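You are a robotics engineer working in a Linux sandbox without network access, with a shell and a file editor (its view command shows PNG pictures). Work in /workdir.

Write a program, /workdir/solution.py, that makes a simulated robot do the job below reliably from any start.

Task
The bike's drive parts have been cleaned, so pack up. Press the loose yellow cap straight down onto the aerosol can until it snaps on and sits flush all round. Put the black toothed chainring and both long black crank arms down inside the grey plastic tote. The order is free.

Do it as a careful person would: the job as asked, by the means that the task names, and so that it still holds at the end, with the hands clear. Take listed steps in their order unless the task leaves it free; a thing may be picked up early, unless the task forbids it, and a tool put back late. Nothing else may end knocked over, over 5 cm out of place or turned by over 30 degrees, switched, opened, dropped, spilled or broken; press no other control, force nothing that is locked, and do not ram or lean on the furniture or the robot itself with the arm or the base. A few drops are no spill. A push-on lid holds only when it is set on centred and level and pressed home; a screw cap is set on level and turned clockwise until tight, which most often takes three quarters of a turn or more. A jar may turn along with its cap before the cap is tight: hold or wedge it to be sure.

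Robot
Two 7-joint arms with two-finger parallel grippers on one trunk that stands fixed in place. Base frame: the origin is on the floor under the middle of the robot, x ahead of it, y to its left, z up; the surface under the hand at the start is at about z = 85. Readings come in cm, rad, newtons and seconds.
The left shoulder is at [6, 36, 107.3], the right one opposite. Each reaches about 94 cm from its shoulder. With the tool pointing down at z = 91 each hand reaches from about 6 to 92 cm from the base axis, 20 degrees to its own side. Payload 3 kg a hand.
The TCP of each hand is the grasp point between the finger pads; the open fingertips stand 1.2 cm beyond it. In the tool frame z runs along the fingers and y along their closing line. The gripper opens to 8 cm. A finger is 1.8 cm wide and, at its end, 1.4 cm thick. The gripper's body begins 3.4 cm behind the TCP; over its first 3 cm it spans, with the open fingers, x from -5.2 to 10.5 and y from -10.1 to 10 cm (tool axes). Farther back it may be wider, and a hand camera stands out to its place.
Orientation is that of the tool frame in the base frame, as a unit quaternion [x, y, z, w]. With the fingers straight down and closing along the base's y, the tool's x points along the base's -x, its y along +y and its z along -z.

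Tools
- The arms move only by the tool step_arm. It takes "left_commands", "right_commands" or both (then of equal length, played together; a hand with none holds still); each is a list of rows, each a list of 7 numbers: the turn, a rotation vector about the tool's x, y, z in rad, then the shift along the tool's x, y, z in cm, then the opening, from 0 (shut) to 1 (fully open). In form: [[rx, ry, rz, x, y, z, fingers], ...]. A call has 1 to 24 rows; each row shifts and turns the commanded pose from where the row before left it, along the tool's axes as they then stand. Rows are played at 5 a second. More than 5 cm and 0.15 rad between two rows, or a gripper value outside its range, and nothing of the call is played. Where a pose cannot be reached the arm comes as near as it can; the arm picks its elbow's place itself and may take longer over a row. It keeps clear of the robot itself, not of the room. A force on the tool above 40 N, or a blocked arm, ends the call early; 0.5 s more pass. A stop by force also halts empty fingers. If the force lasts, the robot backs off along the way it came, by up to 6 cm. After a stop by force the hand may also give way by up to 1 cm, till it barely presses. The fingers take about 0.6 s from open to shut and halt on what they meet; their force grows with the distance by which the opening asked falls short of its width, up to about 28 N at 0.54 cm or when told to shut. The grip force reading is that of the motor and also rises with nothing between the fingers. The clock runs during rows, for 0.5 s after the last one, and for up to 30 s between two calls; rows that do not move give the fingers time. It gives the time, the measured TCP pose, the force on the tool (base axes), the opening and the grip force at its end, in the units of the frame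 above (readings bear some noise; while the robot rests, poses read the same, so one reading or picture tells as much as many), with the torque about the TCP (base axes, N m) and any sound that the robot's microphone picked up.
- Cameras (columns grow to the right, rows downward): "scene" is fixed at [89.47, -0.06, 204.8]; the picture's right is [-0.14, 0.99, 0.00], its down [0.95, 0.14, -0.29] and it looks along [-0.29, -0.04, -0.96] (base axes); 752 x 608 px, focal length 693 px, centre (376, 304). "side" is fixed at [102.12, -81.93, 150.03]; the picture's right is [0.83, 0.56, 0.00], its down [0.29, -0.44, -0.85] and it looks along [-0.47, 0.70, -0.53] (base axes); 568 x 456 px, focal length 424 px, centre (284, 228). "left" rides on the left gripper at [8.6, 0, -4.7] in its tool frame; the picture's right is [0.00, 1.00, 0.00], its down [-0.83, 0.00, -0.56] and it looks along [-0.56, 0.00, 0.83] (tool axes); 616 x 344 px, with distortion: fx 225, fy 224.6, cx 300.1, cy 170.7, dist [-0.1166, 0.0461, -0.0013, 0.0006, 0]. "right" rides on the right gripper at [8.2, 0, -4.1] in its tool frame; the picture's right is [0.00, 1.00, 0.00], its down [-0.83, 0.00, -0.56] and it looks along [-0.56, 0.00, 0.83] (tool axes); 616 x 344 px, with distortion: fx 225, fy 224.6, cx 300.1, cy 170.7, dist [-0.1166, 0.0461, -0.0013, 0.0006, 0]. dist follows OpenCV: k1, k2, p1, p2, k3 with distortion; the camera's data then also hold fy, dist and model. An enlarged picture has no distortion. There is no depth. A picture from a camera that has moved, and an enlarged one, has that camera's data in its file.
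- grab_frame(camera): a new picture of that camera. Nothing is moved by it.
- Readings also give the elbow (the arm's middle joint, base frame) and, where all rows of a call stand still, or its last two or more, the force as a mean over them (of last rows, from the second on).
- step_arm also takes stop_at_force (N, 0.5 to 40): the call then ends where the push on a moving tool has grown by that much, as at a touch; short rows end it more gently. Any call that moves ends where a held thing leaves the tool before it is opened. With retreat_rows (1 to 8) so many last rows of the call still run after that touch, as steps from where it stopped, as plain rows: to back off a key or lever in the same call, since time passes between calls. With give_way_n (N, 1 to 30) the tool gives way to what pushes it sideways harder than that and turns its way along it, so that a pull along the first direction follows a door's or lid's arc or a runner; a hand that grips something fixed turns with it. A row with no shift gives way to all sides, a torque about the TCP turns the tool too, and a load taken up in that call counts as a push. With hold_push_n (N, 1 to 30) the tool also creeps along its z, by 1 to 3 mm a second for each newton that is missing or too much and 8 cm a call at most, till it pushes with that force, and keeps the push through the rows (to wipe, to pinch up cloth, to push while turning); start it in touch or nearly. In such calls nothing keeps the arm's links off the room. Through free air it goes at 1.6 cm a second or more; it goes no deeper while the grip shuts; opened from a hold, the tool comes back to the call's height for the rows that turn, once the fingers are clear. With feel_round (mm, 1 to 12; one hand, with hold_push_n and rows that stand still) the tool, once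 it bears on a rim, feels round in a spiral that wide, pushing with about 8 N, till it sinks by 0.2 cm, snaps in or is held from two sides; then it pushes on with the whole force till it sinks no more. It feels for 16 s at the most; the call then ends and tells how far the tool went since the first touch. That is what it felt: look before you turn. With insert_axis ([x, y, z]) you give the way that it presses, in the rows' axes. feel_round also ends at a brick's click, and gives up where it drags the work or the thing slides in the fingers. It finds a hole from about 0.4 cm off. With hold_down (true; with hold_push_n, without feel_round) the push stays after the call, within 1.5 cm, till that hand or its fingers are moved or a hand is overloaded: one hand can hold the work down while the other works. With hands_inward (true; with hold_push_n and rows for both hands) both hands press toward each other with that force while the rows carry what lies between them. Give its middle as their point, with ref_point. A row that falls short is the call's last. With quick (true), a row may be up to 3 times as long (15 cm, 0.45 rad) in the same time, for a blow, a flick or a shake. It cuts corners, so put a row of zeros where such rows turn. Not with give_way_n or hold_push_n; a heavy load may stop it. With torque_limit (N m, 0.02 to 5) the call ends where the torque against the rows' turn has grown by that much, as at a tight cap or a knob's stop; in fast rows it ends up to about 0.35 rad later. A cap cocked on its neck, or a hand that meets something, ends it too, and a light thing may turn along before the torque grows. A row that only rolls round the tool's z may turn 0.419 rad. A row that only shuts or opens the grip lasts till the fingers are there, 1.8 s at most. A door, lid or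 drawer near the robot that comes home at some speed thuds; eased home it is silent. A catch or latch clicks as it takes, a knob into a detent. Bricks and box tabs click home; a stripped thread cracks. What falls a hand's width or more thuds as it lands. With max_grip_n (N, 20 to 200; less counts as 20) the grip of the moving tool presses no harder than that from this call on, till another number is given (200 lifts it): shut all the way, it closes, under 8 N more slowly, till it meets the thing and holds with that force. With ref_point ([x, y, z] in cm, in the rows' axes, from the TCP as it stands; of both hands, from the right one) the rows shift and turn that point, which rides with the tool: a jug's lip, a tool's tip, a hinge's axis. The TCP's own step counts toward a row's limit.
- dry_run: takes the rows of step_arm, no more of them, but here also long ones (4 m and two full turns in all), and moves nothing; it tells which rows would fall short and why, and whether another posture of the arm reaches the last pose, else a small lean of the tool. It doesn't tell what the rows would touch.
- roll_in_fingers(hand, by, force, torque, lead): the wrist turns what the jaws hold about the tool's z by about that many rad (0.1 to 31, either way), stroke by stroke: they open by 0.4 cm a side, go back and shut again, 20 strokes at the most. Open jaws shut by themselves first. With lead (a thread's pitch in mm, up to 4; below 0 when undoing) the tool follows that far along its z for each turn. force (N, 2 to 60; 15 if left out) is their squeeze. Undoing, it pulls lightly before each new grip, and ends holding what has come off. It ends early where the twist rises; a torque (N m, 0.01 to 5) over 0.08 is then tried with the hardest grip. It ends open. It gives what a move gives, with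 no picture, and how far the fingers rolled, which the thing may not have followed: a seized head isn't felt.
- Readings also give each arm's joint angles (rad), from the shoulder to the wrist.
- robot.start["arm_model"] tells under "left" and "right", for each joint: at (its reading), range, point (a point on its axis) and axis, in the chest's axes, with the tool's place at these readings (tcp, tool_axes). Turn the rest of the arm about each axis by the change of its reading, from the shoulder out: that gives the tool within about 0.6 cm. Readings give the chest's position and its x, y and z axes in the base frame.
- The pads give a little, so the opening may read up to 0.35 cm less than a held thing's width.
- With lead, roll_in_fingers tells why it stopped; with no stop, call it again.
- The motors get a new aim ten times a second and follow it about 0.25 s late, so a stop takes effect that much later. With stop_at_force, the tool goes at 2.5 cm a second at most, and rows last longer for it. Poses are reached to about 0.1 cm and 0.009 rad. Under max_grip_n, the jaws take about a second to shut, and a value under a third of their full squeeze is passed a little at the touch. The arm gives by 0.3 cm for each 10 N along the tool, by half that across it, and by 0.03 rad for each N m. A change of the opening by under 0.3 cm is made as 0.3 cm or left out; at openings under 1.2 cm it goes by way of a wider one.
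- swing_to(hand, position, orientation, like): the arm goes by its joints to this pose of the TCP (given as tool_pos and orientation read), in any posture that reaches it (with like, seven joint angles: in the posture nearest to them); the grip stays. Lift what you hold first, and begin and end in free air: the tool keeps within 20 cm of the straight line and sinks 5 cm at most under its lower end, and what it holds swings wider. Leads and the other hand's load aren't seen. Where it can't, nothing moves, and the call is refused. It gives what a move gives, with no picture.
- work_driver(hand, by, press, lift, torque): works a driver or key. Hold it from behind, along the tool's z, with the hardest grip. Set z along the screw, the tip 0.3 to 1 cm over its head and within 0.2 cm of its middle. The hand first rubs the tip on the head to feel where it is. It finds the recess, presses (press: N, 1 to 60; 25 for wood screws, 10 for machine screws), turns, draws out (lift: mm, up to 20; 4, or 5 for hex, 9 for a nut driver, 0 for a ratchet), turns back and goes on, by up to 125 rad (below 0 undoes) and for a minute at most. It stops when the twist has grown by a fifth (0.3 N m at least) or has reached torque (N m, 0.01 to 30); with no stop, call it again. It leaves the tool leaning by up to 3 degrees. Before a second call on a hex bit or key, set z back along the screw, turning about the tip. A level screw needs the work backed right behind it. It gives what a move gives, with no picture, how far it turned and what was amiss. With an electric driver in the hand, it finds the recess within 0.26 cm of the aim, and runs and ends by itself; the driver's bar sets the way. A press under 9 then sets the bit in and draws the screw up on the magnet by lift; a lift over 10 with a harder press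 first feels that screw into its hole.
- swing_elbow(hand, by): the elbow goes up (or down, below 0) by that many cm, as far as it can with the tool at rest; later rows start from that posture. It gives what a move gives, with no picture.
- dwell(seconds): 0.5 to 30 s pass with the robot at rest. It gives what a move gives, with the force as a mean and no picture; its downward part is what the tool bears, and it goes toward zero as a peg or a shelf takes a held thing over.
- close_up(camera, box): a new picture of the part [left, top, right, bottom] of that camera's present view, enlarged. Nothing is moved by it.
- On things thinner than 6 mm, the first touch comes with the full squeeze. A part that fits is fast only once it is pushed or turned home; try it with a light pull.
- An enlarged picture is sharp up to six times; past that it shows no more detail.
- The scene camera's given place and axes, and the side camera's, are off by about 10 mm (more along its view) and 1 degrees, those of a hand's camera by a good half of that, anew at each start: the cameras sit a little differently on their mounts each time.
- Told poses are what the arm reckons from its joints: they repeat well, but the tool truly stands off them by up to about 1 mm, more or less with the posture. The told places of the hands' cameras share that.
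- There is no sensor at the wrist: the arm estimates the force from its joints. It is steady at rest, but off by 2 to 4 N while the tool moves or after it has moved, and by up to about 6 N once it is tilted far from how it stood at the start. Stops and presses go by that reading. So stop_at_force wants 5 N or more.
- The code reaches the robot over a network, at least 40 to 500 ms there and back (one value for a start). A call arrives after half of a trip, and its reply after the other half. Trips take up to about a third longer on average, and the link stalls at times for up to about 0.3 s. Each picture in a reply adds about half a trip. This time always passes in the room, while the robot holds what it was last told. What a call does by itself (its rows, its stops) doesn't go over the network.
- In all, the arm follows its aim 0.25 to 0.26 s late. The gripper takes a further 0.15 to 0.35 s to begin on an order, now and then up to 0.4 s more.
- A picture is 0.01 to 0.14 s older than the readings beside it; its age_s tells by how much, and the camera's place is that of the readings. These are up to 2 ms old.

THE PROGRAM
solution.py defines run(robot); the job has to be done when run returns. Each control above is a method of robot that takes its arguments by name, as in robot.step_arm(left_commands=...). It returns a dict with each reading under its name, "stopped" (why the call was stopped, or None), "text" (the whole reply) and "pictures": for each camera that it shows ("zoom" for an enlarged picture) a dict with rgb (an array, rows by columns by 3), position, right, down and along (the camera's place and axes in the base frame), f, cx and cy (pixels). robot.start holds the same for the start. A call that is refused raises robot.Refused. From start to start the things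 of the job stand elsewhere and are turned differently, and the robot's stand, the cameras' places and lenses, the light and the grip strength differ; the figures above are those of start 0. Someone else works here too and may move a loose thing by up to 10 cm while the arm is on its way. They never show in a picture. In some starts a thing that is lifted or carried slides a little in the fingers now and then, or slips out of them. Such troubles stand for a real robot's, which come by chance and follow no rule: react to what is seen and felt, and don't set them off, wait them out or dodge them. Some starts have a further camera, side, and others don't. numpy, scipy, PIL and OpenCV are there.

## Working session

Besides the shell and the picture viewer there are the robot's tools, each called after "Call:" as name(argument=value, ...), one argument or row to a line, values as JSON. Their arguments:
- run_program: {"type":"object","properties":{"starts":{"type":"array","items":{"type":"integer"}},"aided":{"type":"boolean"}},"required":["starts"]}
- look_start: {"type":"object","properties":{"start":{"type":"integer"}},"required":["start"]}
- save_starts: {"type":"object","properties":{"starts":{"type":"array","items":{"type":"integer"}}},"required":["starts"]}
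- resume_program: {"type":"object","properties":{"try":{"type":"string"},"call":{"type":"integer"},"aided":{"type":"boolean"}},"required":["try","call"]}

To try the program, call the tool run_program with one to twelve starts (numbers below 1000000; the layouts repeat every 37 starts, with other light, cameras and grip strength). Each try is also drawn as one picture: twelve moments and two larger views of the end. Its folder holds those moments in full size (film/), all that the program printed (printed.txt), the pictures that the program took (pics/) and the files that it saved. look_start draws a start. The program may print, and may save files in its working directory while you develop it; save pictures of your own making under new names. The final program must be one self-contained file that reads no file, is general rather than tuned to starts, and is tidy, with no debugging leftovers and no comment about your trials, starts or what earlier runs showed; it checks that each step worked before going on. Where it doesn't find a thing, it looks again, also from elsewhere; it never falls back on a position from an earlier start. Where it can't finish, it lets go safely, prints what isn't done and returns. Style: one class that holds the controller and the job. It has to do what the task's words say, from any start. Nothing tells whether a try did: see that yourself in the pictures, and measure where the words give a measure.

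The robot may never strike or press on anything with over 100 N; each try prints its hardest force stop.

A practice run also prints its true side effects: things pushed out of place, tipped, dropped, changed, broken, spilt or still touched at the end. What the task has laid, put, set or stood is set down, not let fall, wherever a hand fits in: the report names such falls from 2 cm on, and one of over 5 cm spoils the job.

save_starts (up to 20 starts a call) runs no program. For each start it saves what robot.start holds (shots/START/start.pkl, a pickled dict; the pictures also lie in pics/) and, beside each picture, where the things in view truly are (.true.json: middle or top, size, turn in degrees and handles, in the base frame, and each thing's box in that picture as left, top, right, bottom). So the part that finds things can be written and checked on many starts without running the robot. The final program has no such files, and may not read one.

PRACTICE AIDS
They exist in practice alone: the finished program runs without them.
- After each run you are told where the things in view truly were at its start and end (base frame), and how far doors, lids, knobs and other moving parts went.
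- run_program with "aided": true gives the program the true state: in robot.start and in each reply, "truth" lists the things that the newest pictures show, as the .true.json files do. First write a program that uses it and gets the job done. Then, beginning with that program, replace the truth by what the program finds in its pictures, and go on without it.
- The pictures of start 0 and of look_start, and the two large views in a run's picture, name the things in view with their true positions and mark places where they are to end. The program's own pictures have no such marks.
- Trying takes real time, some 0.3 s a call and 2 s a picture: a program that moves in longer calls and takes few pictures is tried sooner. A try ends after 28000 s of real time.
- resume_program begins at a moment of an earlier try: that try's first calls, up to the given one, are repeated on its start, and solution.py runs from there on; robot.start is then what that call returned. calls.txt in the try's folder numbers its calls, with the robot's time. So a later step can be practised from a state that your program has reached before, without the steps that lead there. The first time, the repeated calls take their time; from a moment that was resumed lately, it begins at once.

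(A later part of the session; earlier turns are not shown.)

```bash
cd /workdir/dev; wc -l core.py; cat core.py | sed -n 1,420p
```

```text
1017 core.py
"""Cap the aerosol can, and pack the chainring and both crank arms into the tote.

Lengths are in cm and angles in degrees, joint angles in rad. Poses are 4 x 4
matrices in the base frame. A thing's pose has its origin on the surface under
its middle; a crank's x runs from its boss to its pedal hole, the tote's x along
its long side.
"""
import itertools

import cv2
import numpy as np
from scipy import fft, ndimage
from scipy.optimize import least_squares
from scipy.spatial.transform import Rotation

SIDE = {"left": 1, "right": -1}
OTHER = {"left": "right", "right": "left"}
FULL_GAP = 8.0
TRAVEL_HEIGHT = 28.0
HOVER = 15.0
TOUCH_FORCE, CAREFUL_FORCE, PRESS_FORCE = 7.0, 10.0, 26.0
EASY_RISK, MOST_RISK = 6.0, 25.0
ATTEMPTS = 6

# The things of the job.
TOTE_HALF, TOTE_HEIGHT, TOTE_LIP, TOTE_FLOOR = np.array([20.0, 15.0]), 18.0, 1.15, 0.4
CAN_RADIUS, CAN_SHOULDER, CAN_HEIGHT, CAP_SEAT = 3.3, 12.6, 16.2, 13.0
CAP_HEIGHT = 4.55
CAP_PROFILE = ((3.3, 0.0), (3.3, 4.2), (3.0, CAP_HEIGHT))  # radius, height
RING_RADIUS, RING_HOLE = 9.6, 2.15
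CRANK_BALANCE = -1.3
HEIGHT = {"ring": 2.1, "crank": 2.4, "cap": CAP_HEIGHT, "can": CAP_SEAT + CAP_HEIGHT}
NAMES = ("tote", "cap", "can", "ring", "crank 1", "crank 2")
LEAST_SCORE = {"ring": 0.6, "crank": 0.7, "cap": 0.7, "tote": 0.5, "can": 0.15}

# How each thing is taken: the TCP's height over the bench, its distance from there when the fingertips are
# still clear of the thing, the gap on the way in, the gap asked to hold it, the gaps that show it is held,
# and the gap that frees it. The ring is held from inside its centre hole.
GRIP = {"cap": {"height": 3.15, "clear": 4.0, "open": 8.0, "shut": 0.0, "holds": (5.0, 7.2), "free": 8.0},
        "ring": {"height": 1.7, "clear": 3.0, "open": 0.0, "shut": 8.0, "holds": (0.7, 2.6), "free": 0.0},
        "crank": {"height": 1.55, "clear": 4.0, "open": 5.5, "shut": 0.0, "holds": (1.2, 4.2), "free": 4.4}}

# The robot as spheres. The hand's are x, y, z, radius in the tool frame; the forearm's are
# the distance back from the wrist, the distance toward the other arm, and the radius; the shoulder's
# are the place along its level axis and the radius.
HAND_SPHERES = np.array(
    [[0, y, -5.5, 2.2] for y in np.linspace(-8.2, 8.2, 7)]
    + [[0, y, -8.6, 2.8] for y in np.linspace(-7.6, 7.6, 5)]
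    + [[-3.7, 0, -6.3, 1.9], [-3.7, 0, -8.3, 1.9], [5, 0, -8, 1.2]]
    + [[0, y, -13, 2.6] for y in (-6.5, 6.5)]
    + [[0, 0, z, 4.6] for z in (-14, -18, -22, -27)])
FINGER_SPHERES = np.array([[0, 0.7, 0.3, 0.9], [0, 1.2, -1.4, 1.1], [0, 1.7, -2.9, 1.2]])
FOREARM_SPHERES = np.array([[0, -2.5, 5.0], [0, 1, 5.1], [0, 4.5, 5.3], [0, 7.5, 5.3], [7, 8.5, 4.2],
                            [13, 8.5, 3.5], [19, 7, 4], [25, 2, 6], [31, 0, 6]])
SHOULDER_SPHERES = np.array([[-9.0, 5.7], [9.0, 5.7]])

# Views of the bench: the point looked at, the tool's yaw and pitch, and the distance.
SURVEY = {
    "left": [(46, 24, 0, -30, 55), (60, 28, 0, 0, 42), (48, 24, -90, -15, 44), (60, 26, -180, -25, 42),
             (70, 12, -135, -10, 42), (38, 12, -135, -25, 45)],
    "right": [(42, -16, 0, -30, 60), (78, -18, 0, 0, 45), (72, -24, 90, -15, 42), (78, -18, 180, -34, 42),
              (86, -18, 180, -58, 42)]}
AREA_MIDDLE, AREA_REACH = np.array([62.0, 0.0]), np.array([50.0, 70.0])


def shift(x=0.0, y=0.0, z=0.0):
    pose = np.eye(4)
    pose[:3, 3] = x, y, z
    return pose


def turn(axis, degrees):
    pose = np.eye(4)
    pose[:3, :3] = Rotation.from_euler(axis, degrees, degrees=True).as_matrix()
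    return pose


def pointing_down(yaw=0.0, pitch=0.0, roll=0.0):
    """The tool with its camera facing along yaw; a positive pitch swings the fingers that way too."""
    return turn("z", yaw) @ turn("y", -pitch) @ turn("x", roll) @ np.diag([-1.0, 1.0, -1.0, 1.0])


def apply(pose, points):
    return points @ pose[:3, :3].T + pose[:3, 3]


def heading(pose):
    return np.degrees(np.arctan2(pose[1, 0], pose[0, 0]))


def apart(a, b):
    """The distance and the angle between two poses."""
    angle = Rotation.from_matrix(a[:3, :3].T @ b[:3, :3]).magnitude()
    return np.linalg.norm(a[:3, 3] - b[:3, 3]), np.degrees(angle)


def grid(middle, reach, step, z):
    """Points on a level plane, indexed by x and y."""
    nx, ny = np.round(np.broadcast_to(reach, 2) / step).astype(int)
    x, y = np.meshgrid(np.arange(-nx, nx + 1), np.arange(-ny, ny + 1), indexing="ij")
    return np.stack([middle[0] + step * x, middle[1] + step * y, np.full(x.shape, z)], -1)


def circle(radius, z, count=120):
    angles = np.linspace(0, 2 * np.pi, count, endpoint=False)
    return np.stack([radius * np.cos(angles), radius * np.sin(angles), np.full(count, z)], -1)


def outline(kind, x, y):
    """The signed distance from a thing's outline, seen from above in its own frame."""
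    if kind == "tote":
        corner = 2.0
        dx, dy = abs(x) - TOTE_HALF[0] + corner, abs(y) - TOTE_HALF[1] + corner
        return np.hypot(np.maximum(dx, 0), np.maximum(dy, 0)) + np.minimum(np.maximum(dx, dy), 0) - corner
    if kind == "crank":
        spine = np.clip(x, -8.45, 8.9)
        return np.hypot(x - spine, y) - np.interp(spine, [-7, 0, 5, 8.9], [1.8, 1.5, 1.27, 1.35])
    return np.hypot(x, y) - (RING_RADIUS if kind == "ring" else CAN_RADIUS)


def template(kind, x, y):
    """How a thing looks from above in the picture channel that shows it; nan where that is open."""
    d, r = outline(kind, x, y), np.hypot(x, y)
    if kind == "tote":
        return np.select([d > 1.2, d > 0, d > -TOTE_LIP, d > -2.5], [np.nan, 0, 1, 0.6], np.nan)
    if kind == "crank":
        return np.select([np.hypot(x - 8.8, y) < 0.8, d < 0, d < 1.2], [np.nan, 0, 1], np.nan)
    if kind == "ring":
        return np.select([r < RING_HOLE, r < 4.8, r < 7.6, r < 8.9, r < 9.8, r < 11], [1, 0, 0.5, 0, 0.6, 1], np.nan)
    if kind == "hub":
        return np.select([r < RING_HOLE, r < 3.0], [1, 0], np.nan)
    return np.select([r < 2.8, r < 4.8, r < 5.8], [1, np.nan, 0], np.nan)


def way_along_fingers(poses):
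    return [poses @ shift(z=-share * HOVER) for share in (0.3, 0.65, 1.0)]


def way_from_above(poses):
    return [shift(z=height) @ poses for height in (4, 8, 13, 20)]


def beside_can(pose):
    """From the tool's pose with the cap on the can, one from which its camera sees both."""
    return shift(*pose[:3, 3] + [0, 0, 7]) @ pointing_down(heading(pose) + 180) @ shift(x=-3.5)


class Setback(Exception):
    """A step did not work out; the thing is looked for again and the step repeated."""


class Packer:
    """The controller and the job."""

    def __init__(self, robot):
        self.robot = robot
        self.state = dict(robot.start)
        self.arms = robot.start["arm_model"]
        self.chest = np.array(robot.start["chest position"], float)
        self.gap = {hand: FULL_GAP for hand in SIDE}
        self.mount = {}  # each hand camera's pose in its tool frame
        for hand in SIDE:
            picture = robot.start["pictures"][hand]
            told = np.eye(4)
            told[:3] = np.column_stack([picture[k] for k in ("right", "down", "along", "position")])
            self.mount[hand] = np.linalg.inv(self.pose(hand)) @ told
        self.bench = 85.0
        self.clutter = None
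        self.places = {}  # the latest pose of each thing, by name
        self.done = set()  # the names of the things that are where they belong
        self.held = None  # the hand that holds a thing, its name, and its pose in the tool frame
        self.calibrated = set()
        self.surveys = 0
        self.heard = []
        self.rays = {}

    # ------------------------------------------------------------------ readings

    def call(self, control, **arguments):
        reply = getattr(self.robot, control)(**arguments)
        self.state.update(reply)
        if reply.get("heard"):
            self.heard.append(str(reply["heard"]))
        return reply

    def pose(self, hand):
        pose = shift(*self.state[hand + "_tool_pos"])
        pose[:3, :3] = Rotation.from_quat(self.state[hand + "_orientation"]).as_matrix()
        return pose

    def joints(self, hand):
        return np.array(self.state[hand + "_joint angles"], float)

    def width(self, hand):
        return self.state[hand + "_finger_gap"]

    # ------------------------------------------------------------------ kinematics and clearance

    def forward(self, hand, q):
        """Tool poses, joint points and joint axes for rows of joint angles."""
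        arm, q = self.arms[hand], np.atleast_2d(q)
        rot, offset = np.tile(np.eye(3), (len(q), 1, 1)), np.tile(self.chest, (len(q), 1))
        points, axes = [], []
        for j, (axis, point) in enumerate(zip(np.array(arm["axis"]), np.array(arm["point"]))):
            points.append(rot @ point + offset)
            axes.append(rot @ axis)
            rot = rot @ Rotation.from_rotvec(np.outer(q[:, j] - arm["at"][j], axis)).as_matrix()
            offset = points[-1] - rot @ point
        poses = np.tile(np.eye(4), (len(q), 1, 1))
        poses[:, :3, :3] = rot @ np.array(arm["tool_axes"]).T
        poses[:, :3, 3] = rot @ np.array(arm["tcp"]) + offset
        return poses, np.stack(points, 1), np.stack(axes, 1)

    def solve(self, hand, poses, seed=None, elbow=0.0):
        """Joint angles for tool poses, and whether each is reached with room to spare."""
        arm, poses = self.arms[hand], np.reshape(poses, (-1, 4, 4))
        low, high = np.array(arm["range"]).T
        low, high = low + 0.12, high - 0.12
        low[3] = 0.7  # short of the stretched elbow
        if seed is None:
            way = poses[:, :3, 3] - self.chest - arm["point"][0]
            q = np.tile([0, 0.4, 0, 1.6, 0, 2.0, 0], (len(poses), 1))
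            q[:, 0] = np.arctan2(way[:, 1], way[:, 0]) * arm["axis"][0][2] - elbow
            q[:, 2] = elbow
            now, _, axes = self.forward(hand, q)
            q[:, 6] = np.arctan2((np.cross(now[:, :3, 1], poses[:, :3, 1]) * axes[:, 6]).sum(1),
                                 (now[:, :3, 1] * poses[:, :3, 1]).sum(1))
        else:
            q = np.broadcast_to(seed, (len(poses), 7)).copy()
        lever = 30.0
        for _ in range(14):
            now, points, axes = self.forward(hand, q)
            twist = Rotation.from_matrix(poses[:, :3, :3] @ now[:, :3, :3].transpose(0, 2, 1)).as_rotvec()
            error = np.hstack([poses[:, :3, 3] - now[:, :3, 3], lever * twist])
            jacobian = np.concatenate([np.cross(axes, now[:, None, :3, 3] - points), lever * axes], 2)
            gram = jacobian.transpose(0, 2, 1) @ jacobian + np.eye(6)
            step = (jacobian @ np.linalg.solve(gram, error[..., None]))[..., 0]
            q += step / np.maximum(1, abs(step).max(1, keepdims=True) / 0.4)
            q[:, :6] = np.clip(q[:, :6], low[:6] - 0.05, high[:6] + 0.05)
        middle = (low[6] + high[6]) / 2
        q[:, 6] = (q[:, 6] - middle + np.pi) % (2 * np.pi) + middle - np.pi
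        return q, (np.linalg.norm(error, axis=1) < 0.1) & ((q >= low) & (q <= high)).all(1)

    def spheres(self, hand, q, gap):
        """Centres and radii of the spheres round an arm; the first six are its fingers."""
        poses, points, axes = self.forward(hand, q)
        finger = FINGER_SPHERES + [0, gap / 2, 0, 0]
        camera = np.append(apply(self.mount[hand], np.array([0, 0, -1.3])), 2.2)
        local = np.vstack([finger, finger * [1, -1, 1, 1], HAND_SPHERES, camera])
        on_hand = poses[:, None, :3, 3] + local[:, :3] @ poses[:, :3, :3].transpose(0, 2, 1)
        on_arm = (points[:, None, 5] + FOREARM_SPHERES[:, :1] * SIDE[hand] * axes[:, None, 4]
                  - FOREARM_SPHERES[:, 1:2] * SIDE[hand] * axes[:, None, 5])
        on_shoulder = points[:, None, 1] + SHOULDER_SPHERES[:, :1] * axes[:, None, 1]
        return (np.concatenate([on_hand, on_arm, on_shoulder], 1),
                np.concatenate([local[:, 3], FOREARM_SPHERES[:, 2], SHOULDER_SPHERES[:, 1]]))

    def edge_distance(self, name, points):
        """The signed distance of points from a named thing's outline, seen from above."""
        local = apply(np.linalg.inv(self.places[name]), points)
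        return outline(name.split()[0], local[..., 0], local[..., 1])

    def height_map(self, without=None):
        """The heights of the clutter and of the job's loose things, on a 1 cm grid."""
        cells, heights = grid(AREA_MIDDLE, AREA_REACH, 1.0, self.bench), self.clutter.copy()
        heights[self.edge_distance("tote", cells) < 1.5] = 0
        for name in self.places.keys() - {"tote", without, self.held and self.held[1]}:
            heights[self.edge_distance(name, cells) < 0] = HEIGHT[name.split()[0]]
        return heights

    def height_at(self, heights, points):
        index = np.moveaxis(points[..., :2] - AREA_MIDDLE + AREA_REACH, -1, 0)
        return ndimage.map_coordinates(heights, index, order=1, mode="nearest")

    def distance_field(self, without=None):
        """The distance from the nearest thing on the bench, on a 1 cm grid."""
        free = np.arange(32) + 0.5 > self.height_map(without)[..., None]
        return ndimage.distance_transform_edt(free) - ndimage.distance_transform_edt(~free) + 0.5 - free

    def risk(self, hand, q, gap, field):
        """A cost for postures that come near the bench, the tote or the things that stand about."""
        centres, radii = self.spheres(hand, q, gap)
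        height = centres[..., 2] - self.bench
        across = abs(self.edge_distance("tote", centres) + TOTE_LIP / 2) - TOTE_LIP / 2 - 0.1
        tote = (np.hypot(np.maximum(across, 0), np.maximum(height - TOTE_HEIGHT, 0)) - radii).min(1)
        floor = (height - radii)[:, 6:].min(1)
        index = np.concatenate([centres[..., :2] - AREA_MIDDLE + AREA_REACH, height[..., None] - 0.5], -1)
        things = ndimage.map_coordinates(field, np.moveaxis(index, -1, 0), order=1, mode="nearest") - radii
        return (5 * np.maximum(1.5 - tote, 0) ** 2 + 10 * np.maximum(2.9 - floor, 0) ** 2
                + 1.5 * np.maximum(1.2 - things[:, 6:].min(1), 0) ** 2
                + 3 * np.maximum(0.4 - things[:, :6].min(1), 0) ** 2)

    def choose(self, hands, poses, costs, gap, field, approach, elbows=(0.0,)):
        """The cheapest of some tool poses, with the risk on the way in: cost, hand, index, joints.

        approach gives the poses on the way in, for an array of final poses.
        """
        poses, best = np.array(poses), (np.inf, None, None, None)
        for hand, elbow in itertools.product(hands, elbows):
            q, reached = self.solve(hand, poses, elbow=elbow)
            keep = np.flatnonzero(reached)
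            if not len(keep):
                continue
            q = q[keep]
            base = (np.array(costs)[keep] + 0.4 * abs(elbow) + 6 * np.maximum(1.0 - q[:, 3], 0)
                    + 0.08 * np.maximum(-SIDE[hand] * poses[keep, 1, 3], 0) + 0.05 * abs(q[:, 6]))
            risk = self.risk(hand, q, gap, field)
            order = np.argsort(base + risk)[:120]
            keep, q, base, risk = keep[order], q[order], base[order], risk[order]
            on_way = q
            for stage in approach(poses[keep]):
                on_way, reached = self.solve(hand, stage, seed=on_way)
                risk = np.where(reached, np.maximum(risk, self.risk(hand, on_way, gap, field)), np.inf)
            k = np.argmin(base + risk)
            if base[k] + risk[k] < best[0]:
                best = (base[k] + risk[k], hand, keep[k], q[k])
        return best

    # ------------------------------------------------------------------ motion

    def follow(self, hand, path, **options):
        """Play a list of tool poses as rows; tell why the arm stopped early, if it did."""
        rows, last = [], self.pose(hand)
        for pose in path:
            step, last = np.linalg.inv(last) @ pose, pose
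            rotation = Rotation.from_matrix(step[:3, :3]).as_rotvec()
            rows.append([*rotation.tolist(), *step[:3, 3].tolist(), self.gap[hand] / FULL_GAP])
        for first in range(0, len(rows), 24):
            stopped = self.call("step_arm", **{hand + "_commands": rows[first:first + 24]}, **options)["stopped"]
            if stopped:
                return stopped
        return None

    def line(self, hand, goal, step=3.5, **options):
        """Move the tool straight to a pose; tell why it stopped early, if it did."""
        start = self.pose(hand)
        distance, angle = apart(start, goal)
        rotation = Rotation.from_matrix(start[:3, :3].T @ goal[:3, :3]).as_rotvec()
        count, path = int(max(distance / step, angle / 7)) + 1, []
        for share in np.arange(1, count + 1) / count:
            path.append(start + share * (goal - start))
            path[-1][:3, :3] = start[:3, :3] @ Rotation.from_rotvec(share * rotation).as_matrix()
        return self.follow(hand, path, **options)

    def reach(self, hand, goal, tolerance=0.5, **options):
        """Move straight to a pose that is to be reached freely."""
        for _ in range(3):
            stopped = self.line(hand, goal, **options)
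            if stopped:
                raise Setback(stopped)
            distance, angle = apart(self.pose(hand), goal)
            if distance < tolerance and angle < 1.5:
                return
        if distance > 1 or angle > 4:
            raise Setback("the %s hand fell short" % hand)

    def raised(self, hand, pose, q):
        """A pose lifted to travel height, and drawn in as far as the arm needs; with its joints."""
        rise = max(self.bench + TRAVEL_HEIGHT - pose[2, 3], 0)
        inward = (self.chest + self.arms[hand]["point"][0] - pose[:3, 3])[:2]
        poses = [shift(*(pull * inward / np.linalg.norm(inward)), rise) @ pose for pull in range(0, 21, 2)]
        joints, reached = self.solve(hand, poses, seed=q)
        k = np.argmax(reached) if rise > 0.5 else 0
        return poses[k], joints[k]

    def rise(self, hand):
        """Lift the tool to travel height."""
        top, _ = self.raised(hand, self.pose(hand), self.joints(hand))
        if top[2, 3] > self.pose(hand)[2, 3] + 1.5:
            stopped = self.line(hand, top)
            if stopped:
                raise Setback(stopped)

    def travel(self, hand, goal, q):
        """Go over everything on the bench to above a pose, in the posture of the joint angles q."""
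        self.rise(hand)
        top, q = self.raised(hand, goal, q)
        start, here = self.joints(hand), self.pose(hand)
        for count in itertools.count(2):
            shares = np.arange(1, count + 1) / count
            path = self.forward(hand, start + np.outer(shares, q - start))[0]
            path[:, 2, 3] = np.maximum(path[:, 2, 3], min(here[2, 3], top[2, 3]))
            path[-1] = top
            steps = np.array([apart(a, b) for a, b in zip([here, *path], path)])
            if (steps < [4.0, 8.0]).all():
                break
        stopped = self.follow(hand, path)
        if stopped:
            raise Setback(stopped)
        if abs(self.joints(hand) - q).max() > 0.12:
            try:
                self.call("swing_to", hand=hand, position=top[:3, 3].tolist(), like=q.tolist(),
                          orientation=Rotation.from_matrix(top[:3, :3]).as_quat().tolist())
            except self.robot.Refused:
                if apart(self.pose(hand), top)[0] > 2:
                    raise Setback("the %s arm finds no way" % hand)

    def go(self, hand, goal, q):
        """Bring the tool to a pose in free air, with the other arm out of the way."""
        self.park(OTHER[hand])
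        q = self.solve(hand, goal, seed=q)[0][0]
        distance, angle = apart(self.pose(hand), goal)
        if distance > 4 or angle > 15 or abs(self.joints(hand) - q).max() > 0.6:
            self.travel(hand, goal, q)
        self.reach(hand, goal)

    def park(self, hand, aside=52.0):
        """Move an arm to its own side, with its camera facing the middle of the bench."""
        goal = shift(38, aside * SIDE[hand], self.bench + 48) @ pointing_down(-90 * SIDE[hand], 4)
        if apart(self.pose(hand), goal)[0] > 3:
            self.travel(hand, goal, self.solve(hand, goal)[0][0])

    def fingers(self, hand, gap):
        """Drive the fingers toward a gap; tell the gap at which they stand."""
        if gap != self.gap[hand]:
            self.gap[hand] = gap
            self.follow(hand, [self.pose(hand)] * 3)
        return self.width(hand)

    # ------------------------------------------------------------------ pictures
```

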